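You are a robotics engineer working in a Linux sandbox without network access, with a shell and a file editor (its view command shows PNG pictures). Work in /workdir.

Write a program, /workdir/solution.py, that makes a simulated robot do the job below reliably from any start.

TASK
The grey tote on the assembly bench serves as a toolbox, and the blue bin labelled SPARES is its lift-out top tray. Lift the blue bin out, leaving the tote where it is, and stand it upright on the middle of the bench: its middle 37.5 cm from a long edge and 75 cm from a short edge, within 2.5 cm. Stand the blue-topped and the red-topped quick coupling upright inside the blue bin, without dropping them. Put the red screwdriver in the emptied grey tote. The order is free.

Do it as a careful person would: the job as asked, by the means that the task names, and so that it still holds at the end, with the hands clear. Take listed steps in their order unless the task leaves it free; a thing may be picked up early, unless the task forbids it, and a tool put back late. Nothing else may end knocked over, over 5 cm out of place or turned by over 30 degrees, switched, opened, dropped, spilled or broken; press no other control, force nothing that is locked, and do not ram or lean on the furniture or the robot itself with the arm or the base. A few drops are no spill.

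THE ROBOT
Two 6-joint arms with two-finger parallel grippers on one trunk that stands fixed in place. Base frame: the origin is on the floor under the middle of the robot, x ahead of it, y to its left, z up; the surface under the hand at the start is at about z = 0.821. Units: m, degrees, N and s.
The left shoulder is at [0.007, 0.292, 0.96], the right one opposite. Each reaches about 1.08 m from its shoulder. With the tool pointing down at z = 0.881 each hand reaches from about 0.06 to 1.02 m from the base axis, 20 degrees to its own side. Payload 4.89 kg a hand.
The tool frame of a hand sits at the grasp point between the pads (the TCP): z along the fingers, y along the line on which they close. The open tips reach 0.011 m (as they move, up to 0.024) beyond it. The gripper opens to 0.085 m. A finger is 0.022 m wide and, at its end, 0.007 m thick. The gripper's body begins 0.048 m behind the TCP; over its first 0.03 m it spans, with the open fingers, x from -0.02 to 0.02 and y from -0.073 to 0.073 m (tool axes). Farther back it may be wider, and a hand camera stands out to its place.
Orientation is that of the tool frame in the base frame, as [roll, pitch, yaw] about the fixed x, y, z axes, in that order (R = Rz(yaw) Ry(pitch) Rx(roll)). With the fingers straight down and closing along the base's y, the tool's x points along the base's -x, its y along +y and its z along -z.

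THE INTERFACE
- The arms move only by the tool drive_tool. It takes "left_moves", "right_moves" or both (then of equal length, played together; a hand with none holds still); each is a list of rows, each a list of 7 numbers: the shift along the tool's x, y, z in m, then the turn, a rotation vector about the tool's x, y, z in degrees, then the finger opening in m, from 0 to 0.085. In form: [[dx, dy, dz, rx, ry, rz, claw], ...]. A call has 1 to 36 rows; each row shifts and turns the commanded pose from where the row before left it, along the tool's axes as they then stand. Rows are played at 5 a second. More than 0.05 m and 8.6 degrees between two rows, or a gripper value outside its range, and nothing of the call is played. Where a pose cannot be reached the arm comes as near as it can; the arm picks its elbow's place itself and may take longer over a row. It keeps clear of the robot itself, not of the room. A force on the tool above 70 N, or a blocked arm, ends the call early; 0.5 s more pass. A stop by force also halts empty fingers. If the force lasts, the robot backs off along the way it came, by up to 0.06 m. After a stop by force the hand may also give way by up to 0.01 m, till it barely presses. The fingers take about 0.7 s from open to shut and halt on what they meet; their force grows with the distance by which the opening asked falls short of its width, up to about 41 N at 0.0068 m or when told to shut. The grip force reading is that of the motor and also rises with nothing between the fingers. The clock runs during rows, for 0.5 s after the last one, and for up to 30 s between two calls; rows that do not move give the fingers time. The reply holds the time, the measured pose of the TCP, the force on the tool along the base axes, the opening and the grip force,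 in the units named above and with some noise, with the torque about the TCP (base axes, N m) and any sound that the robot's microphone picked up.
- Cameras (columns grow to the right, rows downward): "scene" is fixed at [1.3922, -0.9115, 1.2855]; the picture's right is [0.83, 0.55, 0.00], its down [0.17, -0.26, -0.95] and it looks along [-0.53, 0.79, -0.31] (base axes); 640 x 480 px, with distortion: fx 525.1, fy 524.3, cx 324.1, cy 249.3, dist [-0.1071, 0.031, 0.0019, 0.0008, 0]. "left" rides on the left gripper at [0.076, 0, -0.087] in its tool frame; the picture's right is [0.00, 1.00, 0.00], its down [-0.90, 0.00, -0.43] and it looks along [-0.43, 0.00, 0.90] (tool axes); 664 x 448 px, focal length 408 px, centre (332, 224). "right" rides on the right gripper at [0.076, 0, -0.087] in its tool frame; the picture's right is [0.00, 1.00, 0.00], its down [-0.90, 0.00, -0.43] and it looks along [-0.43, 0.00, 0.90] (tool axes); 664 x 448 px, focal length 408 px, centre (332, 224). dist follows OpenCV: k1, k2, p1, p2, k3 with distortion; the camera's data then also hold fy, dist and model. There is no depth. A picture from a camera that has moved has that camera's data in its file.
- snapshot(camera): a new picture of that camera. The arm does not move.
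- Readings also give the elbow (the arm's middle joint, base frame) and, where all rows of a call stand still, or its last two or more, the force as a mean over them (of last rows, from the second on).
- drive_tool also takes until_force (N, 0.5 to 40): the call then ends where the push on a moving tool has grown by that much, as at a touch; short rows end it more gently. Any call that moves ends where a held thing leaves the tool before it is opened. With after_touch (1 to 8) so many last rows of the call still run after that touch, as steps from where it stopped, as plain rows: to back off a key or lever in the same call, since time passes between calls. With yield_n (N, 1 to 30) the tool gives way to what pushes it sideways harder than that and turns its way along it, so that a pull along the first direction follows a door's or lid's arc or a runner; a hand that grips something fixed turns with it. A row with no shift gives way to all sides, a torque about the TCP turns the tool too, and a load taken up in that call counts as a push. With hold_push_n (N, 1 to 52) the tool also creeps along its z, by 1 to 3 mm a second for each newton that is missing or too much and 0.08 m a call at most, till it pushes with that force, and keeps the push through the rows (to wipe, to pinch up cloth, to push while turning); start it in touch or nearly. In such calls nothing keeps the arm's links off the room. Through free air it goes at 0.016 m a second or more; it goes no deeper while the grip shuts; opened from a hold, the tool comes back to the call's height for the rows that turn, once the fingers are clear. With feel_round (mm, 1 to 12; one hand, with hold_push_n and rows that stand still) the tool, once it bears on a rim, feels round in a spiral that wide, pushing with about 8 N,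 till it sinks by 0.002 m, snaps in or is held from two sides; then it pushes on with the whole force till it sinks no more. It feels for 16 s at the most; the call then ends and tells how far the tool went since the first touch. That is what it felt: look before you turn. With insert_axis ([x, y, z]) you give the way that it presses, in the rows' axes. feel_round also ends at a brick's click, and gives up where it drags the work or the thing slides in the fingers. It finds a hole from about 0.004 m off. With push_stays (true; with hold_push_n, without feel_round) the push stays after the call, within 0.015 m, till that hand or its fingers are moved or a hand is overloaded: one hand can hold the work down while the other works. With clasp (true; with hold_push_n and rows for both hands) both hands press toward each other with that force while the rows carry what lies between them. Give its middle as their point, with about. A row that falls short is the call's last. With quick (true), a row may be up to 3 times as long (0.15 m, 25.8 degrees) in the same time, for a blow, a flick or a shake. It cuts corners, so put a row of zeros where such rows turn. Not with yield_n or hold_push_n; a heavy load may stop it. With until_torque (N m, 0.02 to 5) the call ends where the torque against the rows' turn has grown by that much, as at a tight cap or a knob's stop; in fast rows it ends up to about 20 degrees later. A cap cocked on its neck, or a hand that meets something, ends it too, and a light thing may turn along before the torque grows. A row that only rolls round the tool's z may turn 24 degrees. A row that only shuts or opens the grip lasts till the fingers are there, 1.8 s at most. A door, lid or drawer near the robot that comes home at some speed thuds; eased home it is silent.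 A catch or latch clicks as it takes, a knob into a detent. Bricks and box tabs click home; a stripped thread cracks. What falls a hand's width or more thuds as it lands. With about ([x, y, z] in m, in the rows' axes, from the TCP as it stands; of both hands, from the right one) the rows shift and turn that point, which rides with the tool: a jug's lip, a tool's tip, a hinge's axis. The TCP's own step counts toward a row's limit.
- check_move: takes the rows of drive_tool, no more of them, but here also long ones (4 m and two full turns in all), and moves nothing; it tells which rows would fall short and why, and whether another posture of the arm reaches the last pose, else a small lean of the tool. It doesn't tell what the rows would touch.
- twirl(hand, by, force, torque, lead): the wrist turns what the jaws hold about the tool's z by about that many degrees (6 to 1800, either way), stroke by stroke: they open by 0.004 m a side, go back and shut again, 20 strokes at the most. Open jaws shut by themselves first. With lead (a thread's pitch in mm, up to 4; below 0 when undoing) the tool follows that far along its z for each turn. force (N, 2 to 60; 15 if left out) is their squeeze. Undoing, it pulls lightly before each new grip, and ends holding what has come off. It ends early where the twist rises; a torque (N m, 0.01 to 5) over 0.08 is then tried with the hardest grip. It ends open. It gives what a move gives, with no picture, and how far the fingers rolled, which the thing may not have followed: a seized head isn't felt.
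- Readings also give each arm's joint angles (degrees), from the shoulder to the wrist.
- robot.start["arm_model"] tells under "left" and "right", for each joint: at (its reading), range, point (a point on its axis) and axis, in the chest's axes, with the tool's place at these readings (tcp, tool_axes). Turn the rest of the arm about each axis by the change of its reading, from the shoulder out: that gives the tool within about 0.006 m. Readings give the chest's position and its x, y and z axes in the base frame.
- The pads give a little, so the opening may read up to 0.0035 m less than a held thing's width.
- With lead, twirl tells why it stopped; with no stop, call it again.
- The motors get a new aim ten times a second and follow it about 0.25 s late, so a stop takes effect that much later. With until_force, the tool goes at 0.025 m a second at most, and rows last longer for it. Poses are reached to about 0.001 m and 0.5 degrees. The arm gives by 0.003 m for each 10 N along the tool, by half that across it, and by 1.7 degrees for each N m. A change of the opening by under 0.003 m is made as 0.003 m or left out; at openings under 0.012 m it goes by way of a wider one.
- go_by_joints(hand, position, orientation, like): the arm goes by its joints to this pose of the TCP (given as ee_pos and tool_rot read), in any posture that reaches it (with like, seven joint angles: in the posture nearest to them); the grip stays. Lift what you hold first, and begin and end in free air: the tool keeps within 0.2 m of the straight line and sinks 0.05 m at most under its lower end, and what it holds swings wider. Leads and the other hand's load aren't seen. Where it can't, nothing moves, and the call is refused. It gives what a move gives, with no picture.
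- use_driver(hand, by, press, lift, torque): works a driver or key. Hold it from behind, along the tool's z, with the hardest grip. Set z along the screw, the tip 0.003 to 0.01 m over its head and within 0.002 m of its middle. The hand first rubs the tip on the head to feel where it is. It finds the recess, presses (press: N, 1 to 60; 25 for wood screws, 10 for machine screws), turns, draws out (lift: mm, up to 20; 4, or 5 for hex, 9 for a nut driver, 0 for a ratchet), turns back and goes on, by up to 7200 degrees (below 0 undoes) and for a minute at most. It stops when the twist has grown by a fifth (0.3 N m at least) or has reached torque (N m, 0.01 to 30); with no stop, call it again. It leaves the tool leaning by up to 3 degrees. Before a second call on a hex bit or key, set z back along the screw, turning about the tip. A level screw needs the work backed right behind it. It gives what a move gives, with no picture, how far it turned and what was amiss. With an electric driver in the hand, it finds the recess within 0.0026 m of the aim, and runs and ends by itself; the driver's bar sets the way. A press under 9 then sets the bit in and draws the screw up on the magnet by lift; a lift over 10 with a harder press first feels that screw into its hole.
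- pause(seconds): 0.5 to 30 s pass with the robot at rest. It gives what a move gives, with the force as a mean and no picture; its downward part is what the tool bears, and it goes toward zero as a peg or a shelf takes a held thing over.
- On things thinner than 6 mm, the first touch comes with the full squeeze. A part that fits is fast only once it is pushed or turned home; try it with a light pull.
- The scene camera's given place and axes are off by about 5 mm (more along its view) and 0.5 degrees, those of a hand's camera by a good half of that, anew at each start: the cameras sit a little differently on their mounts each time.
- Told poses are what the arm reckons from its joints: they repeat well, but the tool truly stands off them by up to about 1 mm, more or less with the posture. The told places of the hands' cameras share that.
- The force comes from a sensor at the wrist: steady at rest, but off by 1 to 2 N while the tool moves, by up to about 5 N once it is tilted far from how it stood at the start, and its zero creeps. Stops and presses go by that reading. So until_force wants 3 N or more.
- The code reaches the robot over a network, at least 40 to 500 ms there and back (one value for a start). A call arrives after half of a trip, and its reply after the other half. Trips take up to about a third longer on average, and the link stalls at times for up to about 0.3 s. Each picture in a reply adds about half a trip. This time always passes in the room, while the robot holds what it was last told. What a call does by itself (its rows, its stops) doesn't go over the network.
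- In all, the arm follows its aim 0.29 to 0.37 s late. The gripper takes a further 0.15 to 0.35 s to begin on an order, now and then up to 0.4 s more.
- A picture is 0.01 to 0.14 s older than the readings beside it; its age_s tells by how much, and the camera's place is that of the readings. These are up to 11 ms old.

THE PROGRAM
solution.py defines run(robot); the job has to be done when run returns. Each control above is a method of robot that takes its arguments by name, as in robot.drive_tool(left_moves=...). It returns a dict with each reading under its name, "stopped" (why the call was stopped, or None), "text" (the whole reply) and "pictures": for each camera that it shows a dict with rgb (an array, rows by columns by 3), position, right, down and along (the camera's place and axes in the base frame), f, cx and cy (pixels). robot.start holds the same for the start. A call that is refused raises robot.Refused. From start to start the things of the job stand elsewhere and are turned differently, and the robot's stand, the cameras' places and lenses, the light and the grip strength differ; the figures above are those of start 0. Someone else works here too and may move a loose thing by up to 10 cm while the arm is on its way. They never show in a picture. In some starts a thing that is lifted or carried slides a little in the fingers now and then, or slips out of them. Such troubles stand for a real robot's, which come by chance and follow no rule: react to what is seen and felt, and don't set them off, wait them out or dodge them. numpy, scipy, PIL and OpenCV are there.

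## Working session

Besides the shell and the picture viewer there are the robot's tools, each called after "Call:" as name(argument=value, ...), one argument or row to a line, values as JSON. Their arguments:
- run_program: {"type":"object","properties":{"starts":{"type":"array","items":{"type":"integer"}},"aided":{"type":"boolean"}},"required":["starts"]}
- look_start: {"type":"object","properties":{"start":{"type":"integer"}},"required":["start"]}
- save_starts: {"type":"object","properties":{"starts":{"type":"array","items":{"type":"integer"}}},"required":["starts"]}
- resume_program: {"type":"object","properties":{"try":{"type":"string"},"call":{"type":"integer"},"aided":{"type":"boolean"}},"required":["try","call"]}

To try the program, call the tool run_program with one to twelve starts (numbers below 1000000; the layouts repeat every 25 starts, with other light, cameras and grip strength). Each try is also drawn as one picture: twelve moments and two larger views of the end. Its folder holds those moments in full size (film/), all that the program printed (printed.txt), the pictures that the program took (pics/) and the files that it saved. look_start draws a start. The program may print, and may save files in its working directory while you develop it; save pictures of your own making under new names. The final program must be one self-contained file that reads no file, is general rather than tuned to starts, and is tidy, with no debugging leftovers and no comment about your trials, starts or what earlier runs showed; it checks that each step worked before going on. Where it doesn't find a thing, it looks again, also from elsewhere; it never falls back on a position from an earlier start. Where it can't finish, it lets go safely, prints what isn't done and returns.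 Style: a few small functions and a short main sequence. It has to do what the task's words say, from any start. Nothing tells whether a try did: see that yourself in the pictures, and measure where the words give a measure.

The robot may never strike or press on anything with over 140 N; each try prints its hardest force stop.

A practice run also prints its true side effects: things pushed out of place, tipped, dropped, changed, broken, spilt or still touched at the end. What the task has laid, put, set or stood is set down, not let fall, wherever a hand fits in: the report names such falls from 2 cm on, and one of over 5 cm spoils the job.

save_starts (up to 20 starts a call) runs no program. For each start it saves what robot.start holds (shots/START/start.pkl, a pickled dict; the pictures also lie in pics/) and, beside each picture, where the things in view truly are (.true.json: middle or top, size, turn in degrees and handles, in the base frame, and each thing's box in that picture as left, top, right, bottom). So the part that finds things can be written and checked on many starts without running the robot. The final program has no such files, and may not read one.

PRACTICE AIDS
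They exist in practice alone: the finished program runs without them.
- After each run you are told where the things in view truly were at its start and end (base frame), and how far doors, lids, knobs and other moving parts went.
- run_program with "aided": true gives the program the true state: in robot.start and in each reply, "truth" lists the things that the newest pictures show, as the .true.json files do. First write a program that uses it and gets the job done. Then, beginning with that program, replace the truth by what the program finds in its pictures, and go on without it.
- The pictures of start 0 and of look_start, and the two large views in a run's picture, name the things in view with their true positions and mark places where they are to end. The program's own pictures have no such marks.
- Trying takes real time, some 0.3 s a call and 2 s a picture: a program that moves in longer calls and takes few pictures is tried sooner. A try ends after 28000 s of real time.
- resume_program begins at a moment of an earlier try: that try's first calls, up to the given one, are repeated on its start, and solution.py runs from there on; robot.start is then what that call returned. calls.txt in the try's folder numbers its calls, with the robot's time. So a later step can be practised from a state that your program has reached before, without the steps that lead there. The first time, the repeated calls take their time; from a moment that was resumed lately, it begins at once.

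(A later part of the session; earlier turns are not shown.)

```bash
cd /workdir; cat dev/p2_vision.py
```

```text
# Seeing

class View:
    """A hand camera's picture, with the camera's pose and the part that the hand hides."""

    def __init__(self, picture, mount_error, tool, opening):
        self.frame = np.eye(4)
        self.frame[:3] = np.transpose([picture[k] for k in ("right", "down", "along", "position")])
        self.frame = self.frame @ mount_error
        self.f, self.centre = picture["f"], np.array([picture["cx"], picture["cy"]])
        smooth = cv2.GaussianBlur(picture["rgb"].astype(np.float32) / 255, (0, 0), 1.0)
        self.hue, self.saturation, self.value = cv2.split(cv2.cvtColor(smooth, cv2.COLOR_RGB2HSV))
        self.brightness = np.log(smooth.mean(axis=2) + 0.03)
        self.clear = np.zeros(self.hue.shape, np.uint8)
        self.clear[2:-2, 2:-2] = 1
        balls = finger_balls(opening)
        corners = balls[:, None, :3] + 1.25 * balls[:, None, 3:] * list(product((-1, 1), repeat=3))
        for side, part in product((1, -1), np.reshape(corners, (2, -1, 3))):
            self.hide(moved(tool, part * (1, side, 1)))

    def project(self, points):
        local = moved(np.linalg.inv(self.frame), points)
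        return self.centre + self.f * local[..., :2] / np.maximum(local[..., 2:], 0.01)

    def at_height(self, pixels, z):
        rays = np.c_[(pixels - self.centre) / self.f, np.ones(len(pixels))] @ self.frame[:3, :3].T
        return self.frame[:3, 3] + rays * (z - self.frame[2, 3]) / np.minimum(rays[:, 2:], -0.05)

    def fill(self, image, points, value):
        corners = cv2.convexHull(np.round(self.project(points)).astype(np.int32))
        cv2.fillConvexPoly(image, corners, value)

    def sample(self, image, points):
        column, row = np.moveaxis(np.round(self.project(points)).astype(int), -1, 0)
        return image[row.clip(0, image.shape[0] - 1), column.clip(0, image.shape[1] - 1)]

    def blobs(self, colour):
        """The outer contour of each patch of a colour."""
        low, high, saturation = colour
        mask = ((self.hue - low) % 360 < high - low) & (self.saturation > saturation)
        mask = (mask & (self.value > 0.08)).astype(np.uint8)
        mask = cv2.morphologyEx(mask, cv2.MORPH_OPEN, np.ones((2, 2), np.uint8))
        contours = cv2.findContours(mask, cv2.RETR_EXTERNAL, cv2.CHAIN_APPROX_NONE)[0]
        return [contour[:, 0] for contour in contours if cv2.contourArea(contour) > 100]

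    def hide(self, points):
        self.fill(self.clear, points, 0)

    def unhidden(self, contour):
        return contour[self.clear[contour[:, 1], contour[:, 0]] > 0]

    def shows(self, shape, frame):
        return self.sample(self.clear, moved(frame, shape.solid)).mean() >= 0.7

    def silhouette(self, parts, frame):
        image = np.zeros_like(self.clear)
        for part in parts:
            self.fill(image, moved(frame, part), 1)
        return image


def align(view, image, start, bright, dark, reach, turn, lift=0.0):
    """Search, coarse to fine, for the pose with the most contrast between two sets of points."""
    best, steps = start, np.linspace(-1, 1, 13)
    for scale in (1, 0.3, 0.1):
        frames = best @ pose(*[steps * scale * span if span else 0
                               for span in (reach, reach, lift, turn)])
        contrast = view.sample(image, moved(frames, bright)) - view.sample(image, moved(frames, dark))
        scores = np.nan_to_num(np.tanh(2 * contrast)).mean(axis=1)
        best = frames[scores.argmax()]
    return best, scores.max()


def mount_error(view, tool, opening):
    """How far the camera sits off its given place, from the pale strip on each fingertip."""
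    def beside_edges(gap):
        y = opening / 2
        inner, outer, rear = y + 0.0015 + gap, y + 0.007 - gap, gap - 0.0265
        edges = np.vstack([np.linspace((0.011, inner, -0.025), (0.011, inner, 0.008), 10),
                           np.linspace((0.011, outer, -0.025), (0.011, outer, -0.01), 5),
                           np.linspace((0.011, y + 0.003, rear), (0.011, y + 0.0055, rear), 4),
                           np.linspace((0.008, y, 0.011 + gap), (-0.008, y, 0.011 + gap), 6)])
        return np.vstack([edges, edges * (1, -1, 1)])
    seen, score = align(view, view.brightness, tool, beside_edges(0.0007), beside_edges(-0.0007),
                        0.008, 0, 0.008)
    if score < 0.4:
        return np.eye(4)
    return pose(*(tool - seen)[:3, 3] @ view.frame[:3, :3])


def find_bench(views):
    """The pose of the middle of the bench, from the outer edges of its teal top."""
    points = np.vstack([view.at_height(view.unhidden(max(blobs, key=cv2.contourArea)), BENCH_Z)
                        for view in views if (blobs := view.blobs(TEAL))])

    def beyond_edges(v):
        x, y, _ = moved(np.linalg.inv(pose(v[0], v[1], 0, v[2])), points).T
        return np.array([-x - TEAL_HALF_WIDTH, y - v[3], -y - v[3], x - TEAL_HALF_WIDTH])

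    low, high = np.percentile(points[:, :2], [1, 99], axis=0)
    v = [low[0] + TEAL_HALF_WIDTH, (low[1] + high[1]) / 2, 0, BENCH_HALF[1]]
    for scale in (0.02, 0.005):
        v = least_squares(lambda v: beyond_edges(v).max(axis=0), v, loss="arctan", f_scale=scale,
                          x_scale=[1, 1, 100, 1]).x
    on_edges = (np.abs(beyond_edges(v)[:3]) < 0.008).sum(axis=1)
    if on_edges.min() > 80 and abs(v[3] - BENCH_HALF[1]) < 0.02:
        return pose(v[0], v[1], BENCH_Z, v[2])
    return None


def fit_outline(view, parts, edge, start, plane=None, trusted=False):
    """Slide and turn a pose in the xy plane of another till its outline lies on the edge pixels."""
    plane = pose(*start[:3, 3]) if plane is None else plane
    in_plane = np.linalg.inv(plane) @ start

    def placed(v):
        return plane @ pose(v[0], v[1], 0, v[2]) @ in_plane

    def misfit(v, slack):
        frame = placed(v)
        sides = [ConvexHull(view.project(moved(frame, part))).equations for part in parts]
        gaps = np.min([(edge @ s[:, :2].T + s[:, 2]).max(axis=1) for s in sides], axis=0)
        return np.r_[np.arcsinh(gaps / slack) * slack, v * (1, 1, 0.0015) * (2000 if trusted else 200)]

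    v = np.zeros(3)
    for slack in [2] if trusted else [20, 2]:
        v = least_squares(misfit, v, args=[slack], x_scale=[1, 1, 500], max_nfev=25).x
    return placed(v)


def overlap(view, parts, frame, patch):
    """The share that a shape and a patch of colour have in common, where nothing hides them."""
    drawn = view.silhouette(parts, frame)
    return cv2.countNonZero(drawn & patch & view.clear) / max(
        1, cv2.countNonZero((drawn | patch) & view.clear))


def first_guesses(view, shape, contour, patch):
    """For each way that the shape can rest, the poses that cover a patch of colour best."""
    middle = shape.outline[0].mean(axis=0)
    moments = cv2.moments(contour)
    pixel = np.array([[moments["m10"], moments["m01"]]]) / moments["m00"]
    guesses = []
    for rest in shape.rests:
        frames = pose(z=BENCH_Z, yaw=range(0, 360, 15)) @ rest
        centres = moved(frames, middle[None])[:, 0]
        frames = shifted(frames, view.at_height(pixel, centres[0, 2]) - centres)
        shares = np.array([overlap(view, shape.outline, frame, patch) for frame in frames])
        peaks = (shares >= np.roll(shares, 1)) & (shares >= np.roll(shares, -1)) & (shares > 0.35)
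        guesses += list(frames[peaks][np.argsort(-shares[peaks])][:2 if rest[2, 2] < 0.5 else 4])
    return guesses


def match(view, shape, contour, expected):
    """How well a shape can cover one patch of colour, and in which pose."""
    patch = cv2.fillPoly(np.zeros_like(view.clear), [contour], 1)
    edge = view.unhidden(contour)
    if len(edge) < 30:
        return 0, None
    fits, pixels = [], edge[::len(edge) // 200 + 1]
    tracked = expected is not None and overlap(view, shape.outline, expected, patch) > 0.3
    if tracked:
        fits.append(fit_outline(view, shape.outline, pixels, expected, trusted=True))
    if len(edge) > 0.6 * len(contour):
        fits += [fit_outline(view, shape.outline, pixels, guess)
                 for guess in first_guesses(view, shape, contour, patch)]
    if not fits:
        return 0, None
    shares = [overlap(view, shape.outline, frame, patch) for frame in fits]
    shares[0] += 0.02 * tracked
    best = int(np.argmax(shares))
    if tracked and best == 0 or view.shows(shape, fits[best]):
        return shares[best], fits[best]
    return 0, None


def find(view, shape, expected=None):
    """The pose of a thing in a picture, or None."""
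    matches = [match(view, shape, contour, expected)
               for colour in shape.colours for contour in view.blobs(colour)]
    return max([(shape.least_share, None), *matches], key=lambda found: found[0])[1]


def find_tote(view, expected):
    """The tote's pose from above: its inner walls are darker than the bench round its rim."""
    def beside_rim(gap):
        return loop(TOTE_RIM + gap * np.sign(TOTE_RIM) * (1, 1, 0), 20)

    def search(start, outer, inner, reach, turn):
        return align(view, grey, start, beside_rim(outer), beside_rim(inner), reach, turn)

    grey = np.where((view.clear > 0) & (view.saturation < 0.55), 2.5 * view.brightness, np.nan)
    starts = expected, search(expected, 0.01, -0.012, 0.12, 30)[0]
    frame, score = max((search(start, 0.001, -0.006, 0.02, 5) for start in starts),
                       key=lambda found: found[1])
    return frame if score > 0.45 else None
```

```bash
cd /workdir; cat dev/p3_arm.py dev/p4_plan.py
```

```text
# Moving

class Arm:
    """One arm: its reach, its moves and its camera."""

    def __init__(self, robot, name):
        self.robot, self.name, self.readings = robot, name, robot.start
        model = robot.start["arm_model"][name]
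        points, axes = np.array(model["point"]), np.array(model["axis"])
        self.base = points[0] + robot.start["chest position"]
        self.side = np.sign(self.base[1])
        self.offset = abs((points[6] - points[0]) @ axes[1])
        self.wrist_link = abs((points[6] - points[5]) @ axes[5])
        self.hand_length = abs((model["tcp"] - points[5]) @ axes[6])
        self.parking = tool_pose(0.42, 0.5 * self.side, 1.25, 180, 0)
        self.opening = OPEN
        self.mount_error = None

    def read(self, what):
        return self.readings[f"{self.name}_{what}"]

    @property
    def pose(self):
        return pose(*self.read("ee_pos"), *self.read("tool_rot")[::-1])

    def wrist(self, frames):
        """The first wrist joint's place, its axis, and the axis of the second one."""
        centre = frames[..., :3, 3] - self.hand_length * frames[..., :3, 2] - self.base
        x, y = centre[..., 0], centre[..., 1]
        bearing = np.arctan2(y, x) + self.side * np.arcsin(self.offset / np.hypot(x, y).clip(0.2))
        across = np.stack([-np.sin(bearing), np.cos(bearing), 0 * bearing], axis=-1)
        outward = unit(np.cross(frames[..., :3, 2], across))
        return centre - self.wrist_link * outward + self.side * self.offset * across, across, outward

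    def stretch(self, frames):
        return np.linalg.norm(self.wrist(frames)[0], axis=-1)

    def roll(self, frames):
        along = -(self.wrist(frames)[2][..., None] * frames[..., :3, :2]).sum(axis=-2)
        return np.degrees(np.arctan2(along[..., 1], along[..., 0]))

    def reaches(self, frames):
        return (self.stretch(frames) < MAX_STRETCH) & (np.abs(self.roll(frames)) < MAX_ROLL)

    def above(self, frames, rise):
        """Poses raised by so much, and drawn in where the arm would not reach them."""
        frames = shifted(frames, rise * UP)
        inward = -unit(self.wrist(frames)[0] * (1, 1, 0))
        excess = np.maximum(0, self.stretch(frames) - MAX_STRETCH + 0.002) * (rise > 0)
        return shifted(frames, 1.1 * excess[..., None] * inward)

    def viewpoint(self, point):
        """A pose within reach from which the camera looks down on a point as steeply as it can."""
        frames = tool_pose(*point, range(0, 360, 10), range(0, 65, 5)) @ pose(0.09, 0, -0.24)
        costs = (frames[:, 2, :3] @ (-0.43, 0, 0.9) + 1e-3 * np.maximum(150, abs(self.roll(frames)))
                 + 1e-4 * abs(self.roll(frames) - self.roll(self.pose)))
        return frames[np.where(self.reaches(frames), costs, self.stretch(frames)).argmin()]

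    def balls(self, frames, opening):
        """Centres and radii of balls that fill the hand, the wrist and the forearm."""
        hand = hand_balls(opening)
        joint, across, _ = self.wrist(frames)
        links = [joint * share for share in (1, 0.88, 0.76)]
        links += [joint - self.side * self.offset * share * across for share in (0.5, 1)]
        centres = np.concatenate([moved(frames, hand[:, :3]), self.base + np.stack(links, -2)], -2)
        return centres, np.r_[hand[:, 3], 0.06, 0.045, 0.045, 0.055, 0.055]

    def course(self, start, end, count):
        """Poses on a straight line; where the direct turn is barred, the wrist rolls instead."""
        share = np.linspace(0, 1, count + 1)[:, None]
        frames = start + share[..., None] * (end - start)
        turns = Rotation.from_rotvec(share * between(start, end)[3:], degrees=True)
        direct = frames.copy()
        direct[:, :3, :3] = start[:3, :3] @ turns.as_matrix()
        roll = self.roll(direct)
        if (np.abs(np.diff(roll)).max() < 90 and np.abs(roll).max() < MAX_ROLL + 3
                and self.stretch(direct).max() < MAX_STRETCH + 0.003):
            return direct
        z = frames[:, :3, 2] = unit(frames[:, :3, 2])
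        turns = Rotation.from_rotvec(-z * (roll[0] + share * (roll[-1] - roll[0])), degrees=True)
        x = turns.apply(-self.wrist(frames)[2])
        frames[:, :3, 0], frames[:, :3, 1] = x, np.cross(z, x)
        return frames

    def rows(self, start, end, stride):
        for count in range(1, 400):
            frames = self.course(start, end, count)
            rows = np.array([between(a, b) for a, b in zip(frames, frames[1:])])
            shift, turn = np.linalg.norm(rows.reshape(-1, 2, 3), axis=2).max(axis=0)
            if shift <= stride and turn <= 8:
                break
        return rows

    def play(self, rows, **options):
        """Drive along rows; tells why the robot stopped early, if it did."""
        rows = [[*map(float, row), self.opening] for row in rows]
        for first in range(0, len(rows), 36):
            self.readings = self.robot.drive_tool(**{f"{self.name}_moves": rows[first:first + 36]},
                                                  **options)
            if self.readings["stopped"]:
                return self.readings["stopped"]
        return None

    def path(self, goals, stride):
        return np.vstack([self.rows(a, b, stride) for a, b in zip((self.pose, *goals), goals)])

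    def go(self, *goals, stride=0.045, **options):
        if reason := self.play(self.path(goals, stride), **options):
            raise Trouble(f"the {self.name} arm stopped: {reason}")
        if np.linalg.norm((self.pose - goals[-1])[:3, 3]) > 0.008:
            raise Trouble(f"the {self.name} arm fell short")

    def lower(self, *goals):
        """Go on gently till something is touched; tells whether it was."""
        return bool(self.play(self.path(goals, 0.003), until_force=4))

    def rise(self, hand):
        """Go back up the way that leads down to a pose."""
        self.go(*[self.above(hand, rise) for rise in (0.02, 0.05, RISE)], stride=0.015)

    def park(self):
        if np.linalg.norm((self.pose - self.parking)[:3, 3]) > 0.01:
            self.go(self.parking)

    def holds(self, shape):
        return abs(self.read("width") - shape.width) < min(0.008, 0.6 * shape.width)

    def set_fingers(self, opening):
        self.opening = opening
        self.play(np.zeros((3, 6)))

    def look(self):
        picture = self.robot.snapshot(camera=self.name)["pictures"][self.name]
        width = self.read("width")
        if self.mount_error is None:
            view = View(picture, np.eye(4), self.pose, width)
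            self.mount_error = mount_error(view, self.pose, width)
        return View(picture, self.mount_error, self.pose, width)


# Choosing grips and places

Plan = namedtuple("Plan", "score arm grip hand target")


def covered(name, frame, points, margin):
    """Which of the points lie within a thing's footprint."""
    local = moved(np.linalg.inv(frame), points)[..., :2]
    return (np.abs(local) < SHAPES[name].solid[:, :2].max(axis=0) + margin).all(axis=-1)


def surface(poses, name):
    return moved(poses[name], SHAPES[name].solid)


def inside(poses, name, container):
    return (name != container and name in poses and container in poses
            and covered(container, poses[container], surface(poses, name), 0.008).all())


def obstacles(poses, name):
    """The surfaces of all things but one and its contents."""
    others = [surface(poses, other) for other in poses
              if other != name and not inside(poses, other, name)]
    return cKDTree(np.vstack([np.zeros((1, 3)), *others]))


def gap_to(tree, centres, radii):
    """The least gap between each set of balls and the obstacles, counted up to ENOUGH."""
    gaps = np.full(centres.shape[:-1], ENOUGH)
    radii = np.broadcast_to(radii, gaps.shape)
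    for radius in np.unique(radii[:1]):
        near = (radii == radius) & (centres[..., 2] - radius < tree.maxes[2] + ENOUGH)
        gaps[near] = tree.query(centres[near], distance_upper_bound=radius + ENOUGH)[0] - radius
    return gaps.clip(max=ENOUGH).min(axis=-1)


def room_round(arm, hands, opening, tree, load):
    """The least gap round the arm and its load, for each tool pose."""
    centres, radii = arm.balls(hands, opening)
    gaps = gap_to(tree, centres, radii)
    if load is not None:
        gaps = np.minimum(gaps, gap_to(tree, moved(hands, load), 0.002))
    return np.where((centres[..., 2] - radii).min(axis=-1) > BENCH_Z, gaps, 0)


def rate(arm, hands, opening, tree, load=None):
    """Rate tool poses by the room on the way down to them; -inf for those that won't do."""
    scores = np.where(arm.reaches(hands), ENOUGH, -np.inf)
    for rise in (0, 0.02, 0.05, RISE):
        fit = np.flatnonzero(scores > 0)
        frames = arm.above(hands[fit], rise)
        gaps = room_round(arm, frames, opening, tree, load)
        scores[fit] = np.where((gaps > TIGHT) & arm.reaches(frames),
                               np.minimum(scores[fit], gaps), -np.inf)
    strain = (0.04 * np.maximum(0, arm.stretch(hands) - 0.76)
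              + 1e-4 * np.maximum(0, np.abs(arm.roll(hands)) - 160))
    return scores - strain - 0.01 * (1 + hands[:, 2, 2])


def load_of(shape, grip):
    """A sample of a held thing's surface, in the tool frame."""
    sample = np.random.default_rng(0).permutation(shape.solid)[:150]
    return moved(np.linalg.inv(grip), sample)


def rate_places(arm, shape, grip, targets, tree):
    return rate(arm, targets @ grip, shape.width + RELEASE, tree, load_of(shape, grip))


def choose(arms, name, poses, targets):
    """The best arm, grip and target for moving a thing, or None."""
    shape, frame, tree = SHAPES[name], poses[name], obstacles(poses, name)
    turns = pose(yaw=range(0, 360, 10)) if name in COUPLINGS else pose()[None]
    best = None
    for arm, grip in product(arms, shape.grips):
        hands = frame @ turns @ grip
        taking = rate(arm, hands, shape.opening, tree)
        if taking.max() == -np.inf:
            continue
        placing = rate_places(arm, shape, grip, targets, tree)
        fit = np.flatnonzero(placing > -np.inf)
        if len(fit):
            rolls = np.abs(arm.roll(hands)[:, None] - arm.roll(targets[fit] @ grip))
            scores = (np.minimum(taking[:, None], placing[fit]) + 0.5 * placing[fit]
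                      + 0.5 * taking[:, None] - 1e-5 * rolls
                      - 2e-6 * np.abs(arm.roll(hands) - arm.roll(arm.pose))[:, None])
            i, j = np.unravel_index(scores.argmax(), scores.shape)
            if best is None or scores[i, j] > best.score:
                best = Plan(scores[i, j], arm, grip, hands[i], targets[fit[j]])
    return best
```

```bash
cd /workdir; cat dev/p5_job.py dev/p9_log.py
```

```text
# What the robot knows

class Cell:
    """The two arms, and what their cameras have shown of the bench."""

    def __init__(self, robot):
        self.arms = self.left, self.right = Arm(robot, "left"), Arm(robot, "right")
        self.faults = (Trouble, robot.Refused)
        self.arm = self.left
        self.bench = None
        self.poses = {}
        self.held = self.grip = None

    def use(self, arm):
        """Give one arm the bench to itself."""
        (self.right if arm is self.left else self.left).park()
        self.arm = arm
        return arm

    def take_in(self, view, focus=None):
        """Update the poses from a picture; gives the names of the things that it shows."""
        poses, seen = self.poses, set()
        for name in (name for name in LOOSE if name != self.held):
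            frame = find(view, SHAPES[name], poses.get(name))
            if frame is None or (np.abs(between(self.bench, frame)[:2]) > BENCH_HALF).any():
                continue
            if name == focus or view.shows(SHAPES[name], frame):
                poses[name] = frame
                if name == "bin":
                    poses.setdefault("tote", frame @ pose(y=-0.004))
                raised = inside(poses, name, "tote") or inside(poses, name, "bin")
                frame[2, 3] += BENCH_Z + FLOOR * raised - surface(poses, name)[:, 2].min()
                seen.add(name)
        if focus == "tote" and (frame := find_tote(view, poses["tote"])) is not None:
            poses["tote"] = frame
            seen.add("tote")
        return seen

    def look_down_on(self, name):
        """Look at a thing from above with the arm in use; gives the names of the things seen."""
        self.arm.opening = OPEN
        self.arm.go(self.arm.viewpoint(self.poses[name][:3, 3] + 0.05 * UP))
        return self.take_in(self.arm.look(), name)

    def locate(self, name, arm):
        self.use(arm)
        if name not in self.look_down_on(name):
            raise Trouble(f"the {name} is not where it was")

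    def confirm(self, name, tolerance):
        """Check that a thing is where it was; gives the small shift that the closer look shows."""
        before = surface(self.poses, name)
        if name not in self.take_in(self.arm.look(), name):
            raise Trouble(f"the {name} is not where it was")
        after = surface(self.poses, name)
        if cKDTree(before).query(after)[0].max() > tolerance:
            raise Trouble(f"the {name} has moved")
        return after.mean(axis=0) - before.mean(axis=0)

    def survey(self):
        """Find the bench and every thing afresh, from as many places as it takes."""
        views, seen = [], set()
        if inside(self.poses, "bin", "tote"):
            del self.poses["tote"]
        for x, y, lean in LOOKOUTS:
            arm = self.use(self.left if y > 0 else self.right)
            arm.opening = OPEN
            arm.go(tool_pose(x, y, 1.3, 180, lean))
            views.append(arm.look())
            fresh = views if self.bench is None else views[-1:]
            if self.bench is None:
                self.bench = find_bench(views)
            if self.bench is not None:
                seen.update(*map(self.take_in, fresh))
            if arm is self.right and "tote" in self.poses and "tote" not in seen:
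                seen.update(self.look_down_on("tote"))
                if "bin" in self.poses and not inside(self.poses, "bin", "tote"):
                    seen.update(self.look_down_on("bin"))
            if seen == set(SHAPES):
                break
        for name in set(LOOSE) - seen:
            self.poses.pop(name, None)


# Places

def middle_places(cell):
    """The middle of the bench, with the bin's low front turned a little towards the robot."""
    return cell.bench @ pose(yaw=[-25, -28])


def spare_places(cell, name):
    """Free places on the near side of the bench, where both arms can reach."""
    places = cell.bench @ pose([-0.24, -0.2], np.arange(-0.15, 0.4, 0.05), 0, range(0, 360, 15))
    taken = obstacles(cell.poses, name).data
    if name != "bin":
        taken = np.vstack([taken, *moved(middle_places(cell), BIN.solid)])
    places = places[[not covered(name, place, taken, 0.035).any() for place in places]]
    return places[np.argsort(np.abs(places[:, 1, 3]), kind="stable")][:150]


def tote_places(cell):
    return cell.poses["tote"] @ pose(0, [-0.01, 0.01], FLOOR, [0, 180, 15, 195, -15, 165])


def bin_places(cell, name):
    """Places on the bin's floor; the first coupling leaves the front to the second."""
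    first = not any(inside(cell.poses, other, "bin") for other in COUPLINGS if other != name)
    return cell.poses["bin"] @ pose(np.arange(-0.04, 0.041, 0.01),
                                    np.arange(0.005 if first else -0.065, 0.07, 0.01),
                                    FLOOR, range(0, 360, 10))


def in_place(cell, name):
    if name not in cell.poses:
        return False
    if name == "bin":
        return np.linalg.norm((cell.poses[name] - cell.bench)[:2, 3]) < 0.015
    if name == "screwdriver":
        return inside(cell.poses, name, "tote") and not inside(cell.poses, "bin", "tote")
    return inside(cell.poses, name, "bin") and cell.poses[name][2, 2] > 0.9


def in_the_way(cell, name):
    """Whether a thing stands where the bin is to go, or could not be taken once the bin is there."""
    if name not in cell.poses or inside(cell.poses, name, "bin"):
        return False
    middles = middle_places(cell)
    later = {**cell.poses, "bin": middles[0]}
    return (covered("bin", middles, surface(later, name), 0.012).any()
            or choose(cell.arms, name, later, spare_places(cell, name)) is None)


# Picking and placing

def pick(cell, name, plan):
    """Come down on a thing, checking its place on the way, grip it and lift it."""
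    arm, shape = cell.arm, SHAPES[name]
    arm.opening = shape.opening
    arm.go(arm.above(plan.hand, RISE))
    arm.go(arm.above(plan.hand, 0.05), until_force=8)
    hand = shifted(plan.hand, cell.confirm(name, 0.012))
    arm.go(arm.above(hand, 0.02), hand, until_force=8)
    cell.confirm(name, 0.01)
    arm.set_fingers(0)
    if not arm.holds(shape):
        raise Trouble(f"the fingers missed the {name}")
    cell.held, cell.grip = name, plan.grip
    arm.rise(hand)


def check_grip(cell, focus=None):
    """Check that the thing is still in the hand, and look at what is below it."""
    arm, shape = cell.arm, SHAPES[cell.held]
    view = arm.look()
    if not arm.holds(shape):
        raise Trouble(f"the {cell.held} is not in the hand")
    _log_grip(cell, view)
    view.hide(moved(arm.pose @ np.linalg.inv(cell.grip), shape.solid))
    cell.take_in(view, focus)


def best_place(cell, places):
    arm, name = cell.arm, cell.held
    scores = rate_places(arm, SHAPES[name], cell.grip, places, obstacles(cell.poses, name))
    scores -= 1e-5 * np.abs(arm.roll(places @ cell.grip) - arm.roll(arm.pose))
    if not (scores > -np.inf).any():
        raise Trouble(f"there is no room for the {name}")
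    return places[scores.argmax()]


def put(cell, target, targets):
    """Carry the held thing to the best target, lower it till it bears and let go."""
    arm, name = cell.arm, cell.held
    check_grip(cell)
    arm.go(arm.above(target @ cell.grip, RISE), stride=0.03)
    check_grip(cell, "bin")
    target = best_place(cell, targets())
    hand = target @ cell.grip
    arm.go(arm.above(hand, RISE))
    arm.go(arm.above(hand, 0.05), arm.above(hand, 0.025), until_force=8)
    check_grip(cell)
    if not arm.lower(arm.above(hand, 0.02), hand, shifted(hand, -0.012 * UP)):
        raise Trouble(f"the {name} did not come to rest")
    cell.poses[name], cell.held = target, None
    arm.set_fingers(SHAPES[name].width + RELEASE)
    arm.rise(hand)


def move(cell, name, targets, least_score=-np.inf):
    """Move a thing to one of the targets, unless no way is good enough; tells whether it did."""
    arm = min(cell.arms, key=lambda arm: np.linalg.norm(arm.base - cell.poses[name][:3, 3]))
    cell.locate(name, arm)
    plan = choose(cell.arms, name, cell.poses, targets())
    if plan is not None and plan.arm is not arm:
        cell.locate(name, plan.arm)
        plan = choose([plan.arm], name, cell.poses, targets())
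    if plan is None or plan.score < least_score:
        return False
    pick(cell, name, plan)
    put(cell, plan.target, targets)
    cell.locate(name, plan.arm)
    return True


def set_aside(cell, name):
    if not move(cell, name, lambda: spare_places(cell, name)):
        raise Trouble(f"there is no way to move the {name}")


def bring(cell, name, targets):
    """Move a thing to its place, with a change of grip on the way where it needs one."""
    if not move(cell, name, targets, GOOD_SCORE):
        set_aside(cell, name)
        move(cell, name, targets)
    if not in_place(cell, name):
        raise Trouble(f"the {name} is not in its place")


def let_go(cell):
    """Set down what the arm in use may hold, and bring it clear of everything."""
    arm, name = cell.arm, cell.held
    if name and arm.holds(SHAPES[name]):
        try:
            arm.rise(arm.pose)
            put(cell, best_place(cell, spare_places(cell, name)), lambda: spare_places(cell, name))
        except cell.faults:
            if cell.held and arm.holds(SHAPES[name]):
                arm.lower(shifted(arm.pose, (BENCH_Z + 0.02 - arm.pose[2, 3]) * UP))
    cell.held = None
    if arm.opening == 0:
        arm.set_fingers(min(OPEN, arm.read("width") + RELEASE))
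    if arm.pose[2, 3] < BENCH_Z + 0.2:
        arm.rise(arm.pose)


# The job

def needs(cell, *names):
    for name in names:
        if name not in cell.poses:
            raise Trouble(f"the {name} is nowhere to be seen")


def lift_bin_out(cell):
    needs(cell, "bin")
    if not in_place(cell, "bin"):
        for name in ("screwdriver", *COUPLINGS):
            if in_the_way(cell, name):
                set_aside(cell, name)
        bring(cell, "bin", lambda: middle_places(cell))


def stow_screwdriver(cell):
    needs(cell, "screwdriver", "tote")
    if not in_place(cell, "screwdriver"):
        cell.locate("tote", cell.right)
        bring(cell, "screwdriver", lambda: tote_places(cell))


def load_coupling(cell, name):
    needs(cell, name, "bin")
    if not in_place(cell, name):
        bring(cell, name, lambda: bin_places(cell, name))


def persist(cell, step, *arguments):
    """Try a step; after any trouble, free the hand, look round and try it again."""
    for attempt in range(TRIES):
        try:
            if attempt:
                cell.survey()
            return step(cell, *arguments)
        except cell.faults as trouble:
            print(f"Trouble: {trouble}.")
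            with suppress(*cell.faults):
                let_go(cell)


def run(robot):
    cell = Cell(robot)
    persist(cell, Cell.survey)
    for _ in range(ROUNDS):
        persist(cell, lift_bin_out)
        if in_place(cell, "bin"):
            persist(cell, stow_screwdriver)
            for name in COUPLINGS:
                persist(cell, load_coupling, name)
        persist(cell, Cell.survey)
        undone = [name for name in LOOSE if not in_place(cell, name)]
        if not undone:
            break
    with suppress(*cell.faults):
        cell.arm.park()
    print("Not in place: " + ", ".join(undone) if undone else "The job is done.")


# ---- development logging
import time as _time
np.set_printoptions(precision=1, suppress=True, linewidth=200)
_logf = open("log.txt", "w") if "--offline" not in __import__("sys").argv else __import__("sys").stdout
def _log(*a):
    print(*a, file=_logf); _logf.flush()
def _fmt(f):
    e = Rotation.from_matrix(f[:3, :3]).as_euler("xyz", degrees=True)
    return f"{f[:3,3]*1000} rpy{e}"
_state = {"n": 0, "cell": None}
_play = Arm.play
def play(self, rows, **o):
    r = _play(self, rows, **o)
    _state["n"] += 1
    snd = [l for l in self.readings["text"].splitlines() if any(w in l.lower() for w in ("sound", "thud", "click", "heard", "short", "note"))]
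    _log(f"  t{self.readings['t']:.1f} {self.name[0]} rows{len(rows)} {_fmt(self.pose)} w{self.read('width')*1000:.1f} F{np.array(self.read('force'))} {'UF' if o else ''} {(r or '')[:70]} {snd or ''}")
    return r
Arm.play = play
_take = Cell.take_in
def take_in(self, view, focus=None):
    t = _time.process_time(); seen = _take(self, view, focus)
    _log(f"  LOOK({focus}) {_time.process_time()-t:.1f}s", "; ".join(f"{n} {self.poses[n][:3,3]*1000} {yaw_of(self.poses[n][:,0]):.0f}" + (" LYING" if self.poses[n][2,2] < .9 else "") for n in sorted(seen)))
    return seen
Cell.take_in = take_in
_choose = choose
def choose(arms, name, poses, targets):
    t = _time.process_time(); p = _choose(arms, name, poses, targets)
    _log(f"CHOOSE {name} {_time.process_time()-t:.1f}s", p and f"{p.arm.name} score {p.score*1000:.1f} hand {_fmt(p.hand)} roll {p.arm.roll(p.hand):.0f} -> {_fmt(p.target)} roll {p.arm.roll(p.target@p.grip):.0f}")
    return p
def _log_grip(cell, view):
    shape, arm = SHAPES[cell.held], cell.arm
    e = arm.pose @ np.linalg.inv(cell.grip); best = (0, None, 0)
    for c in (c for col in shape.colours for c in view.blobs(col)):
        patch = cv2.fillPoly(np.zeros_like(view.clear), [c], 1); edge = view.unhidden(c); o = overlap(view, shape.outline, e, patch)
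        if o > .2 and len(edge) > 30:
            f = fit_outline(view, shape.outline, edge[::len(edge) // 200 + 1], e, arm.pose @ pose(roll=90), True)
            best = max(best, (overlap(view, shape.outline, f, patch), f, o), key=lambda b: b[0])
    if best[1] is None: return _log(f'  INHAND {cell.held} NONE')
    d = between(np.eye(4), np.linalg.inv(arm.pose) @ best[1] @ cell.grip)
    _log(f"  INHAND {cell.held} iou {best[2]:.2f}>{best[0]:.2f} shift {d[[0,2]]*1000} turn {d[4]:.1f} torque {np.array(arm.read('ft_torque'))*100}")
_print = print
def print(*a, **k):
    if not k and _logf is not __import__("sys").stdout: _log("PRINT", *a)
    _print(*a, **k)
_look = Arm.look
def look(self):
    _state["pics"] = _state.get("pics", 0) + 1
    v = _look(self); _log(f"  PIC {_state['pics']} {self.name} w {self.read('width'):.4f}"); return v
Arm.look = look
_fb = find_bench
def find_bench(views):
    b = _fb(views); _log("BENCH", b if b is None else _fmt(b)); return b
```

Call:
run_program(
  starts=[1,2,3,9],
)

```text
start 1: the program ran to its end; ended at 298 s after 125 calls; force stops 0; side effects: none; picture: runs/013_start1/film.png
truly, at the start (base frame, m): picking bin middle [0.884, -0.291, 0.882], turned 0.0 degrees; left assembly bench top [0.975, 0.0, 0.822], turned 0.0 degrees; quick coupling middle [0.786, 0.371, 0.853], turned -72.0 degrees; spares bin in trolley slot 12 top [0.884, -0.292, 0.828], turned 0.0 degrees; quick coupling middle [0.802, 0.055, 0.853], turned -156.0 degrees; insulated screwdriver middle [0.736, 0.072, 0.836], turned -96.0 degrees; kit 4417 bin top [0.884, -0.296, 0.825], turned 0.0 degrees
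truly, at the end (base frame, m): picking bin middle [0.977, 0.006, 0.879], turned -28.0 degrees; left assembly bench top [0.975, 0.0, 0.822], turned 0.0 degrees; quick coupling middle [0.973, 0.021, 0.856], turned -90.0 degrees; spares bin in trolley slot 12 top [0.976, 0.005, 0.825], turned -28.0 degrees; quick coupling middle [0.958, -0.049, 0.856], turned -157.0 degrees; insulated screwdriver middle [0.882, -0.305, 0.839], turned -165.0 degrees; kit 4417 bin top [0.884, -0.296, 0.825], turned 0.0 degrees
Trouble: the blue coupling is not where it was.
The job is done.

start 2: the program ran to its end; ended at 266 s after 105 calls; force stops 0; side effects: none; picture: runs/013_start2/film.png
truly, at the start (base frame, m): picking bin middle [0.925, -0.241, 0.882], turned 0.0 degrees; left assembly bench top [0.925, 0.05, 0.822], turned 0.0 degrees; quick coupling middle [0.675, 0.339, 0.853], turned 9.0 degrees; quick coupling middle [0.713, 0.441, 0.853], turned 74.0 degrees; insulated screwdriver middle [0.679, 0.191, 0.836], turned -82.0 degrees
truly, at the end (base frame, m): picking bin middle [0.928, 0.053, 0.879], turned -25.0 degrees; left assembly bench top [0.925, 0.05, 0.822], turned 0.0 degrees; quick coupling middle [0.92, 0.061, 0.856], turned -8.0 degrees; spares bin in trolley slot 12 top [0.927, 0.052, 0.825], turned -25.0 degrees; quick coupling middle [0.925, 0.004, 0.856], turned 38.0 degrees; insulated screwdriver middle [0.924, -0.253, 0.839], turned -165.0 degrees; kit 4417 bin top [0.925, -0.246, 0.825], turned 0.0 degrees
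The job is done.

start 3: the program ran to its end; ended at 323 s after 106 calls; force stops 0; side effects: none; picture: runs/013_start3/film.png
truly, at the start (base frame, m): picking bin middle [0.875, -0.326, 0.882], turned 0.0 degrees; left assembly bench top [0.925, 0.0, 0.822], turned 0.0 degrees; quick coupling middle [0.744, 0.192, 0.853], turned -153.0 degrees; spares bin in trolley slot 12 top [0.875, -0.327, 0.828], turned 0.0 degrees; quick coupling middle [0.802, -0.001, 0.853], turned 150.0 degrees; insulated screwdriver middle [0.653, -0.175, 0.836], turned -88.0 degrees
truly, at the end (base frame, m): picking bin middle [0.927, 0.008, 0.879], turned -25.0 degrees; left assembly bench top [0.925, 0.0, 0.822], turned 0.0 degrees; quick coupling middle [0.922, 0.017, 0.856], turned -157.0 degrees; spares bin in trolley slot 12 top [0.927, 0.007, 0.825], turned -25.0 degrees; quick coupling middle [0.935, -0.045, 0.856], turned 146.0 degrees; insulated screwdriver middle [0.877, -0.321, 0.839], turned -16.0 degrees; kit 4417 bin top [0.875, -0.331, 0.825], turned 0.0 degrees
The job is done.

start 9: the program ran to its end; ended at 313 s after 121 calls; force stops 0; side effects: none; picture: runs/013_start9/film.png
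truly, at the start (base frame, m): picking bin middle [0.875, -0.241, 0.882], turned 0.0 degrees; left assembly bench top [0.925, 0.1, 0.822], turned 0.0 degrees; quick coupling middle [0.695, 0.431, 0.853], turned -138.0 degrees; spares bin in trolley slot 12 top [0.875, -0.242, 0.828], turned 0.0 degrees; quick coupling middle [0.787, 0.465, 0.853], turned 177.0 degrees; insulated screwdriver middle [0.686, 0.152, 0.836], turned -139.0 degrees; kit 4417 bin top [0.875, -0.246, 0.825], turned 0.0 degrees
truly, at the end (base frame, m): picking bin middle [0.924, 0.102, 0.879], turned -25.0 degrees; left assembly bench top [0.925, 0.1, 0.822], turned 0.0 degrees; quick coupling middle [0.917, 0.108, 0.856], turned -180.0 degrees; spares bin in trolley slot 12 top [0.924, 0.102, 0.825], turned -25.0 degrees; quick coupling middle [0.909, 0.048, 0.856], turned 141.0 degrees; insulated screwdriver middle [0.875, -0.235, 0.839], turned -165.0 degrees; kit 4417 bin top [0.875, -0.246, 0.825], turned 0.0 degrees
Trouble: the blue coupling is not where it was.
The job is done.
```

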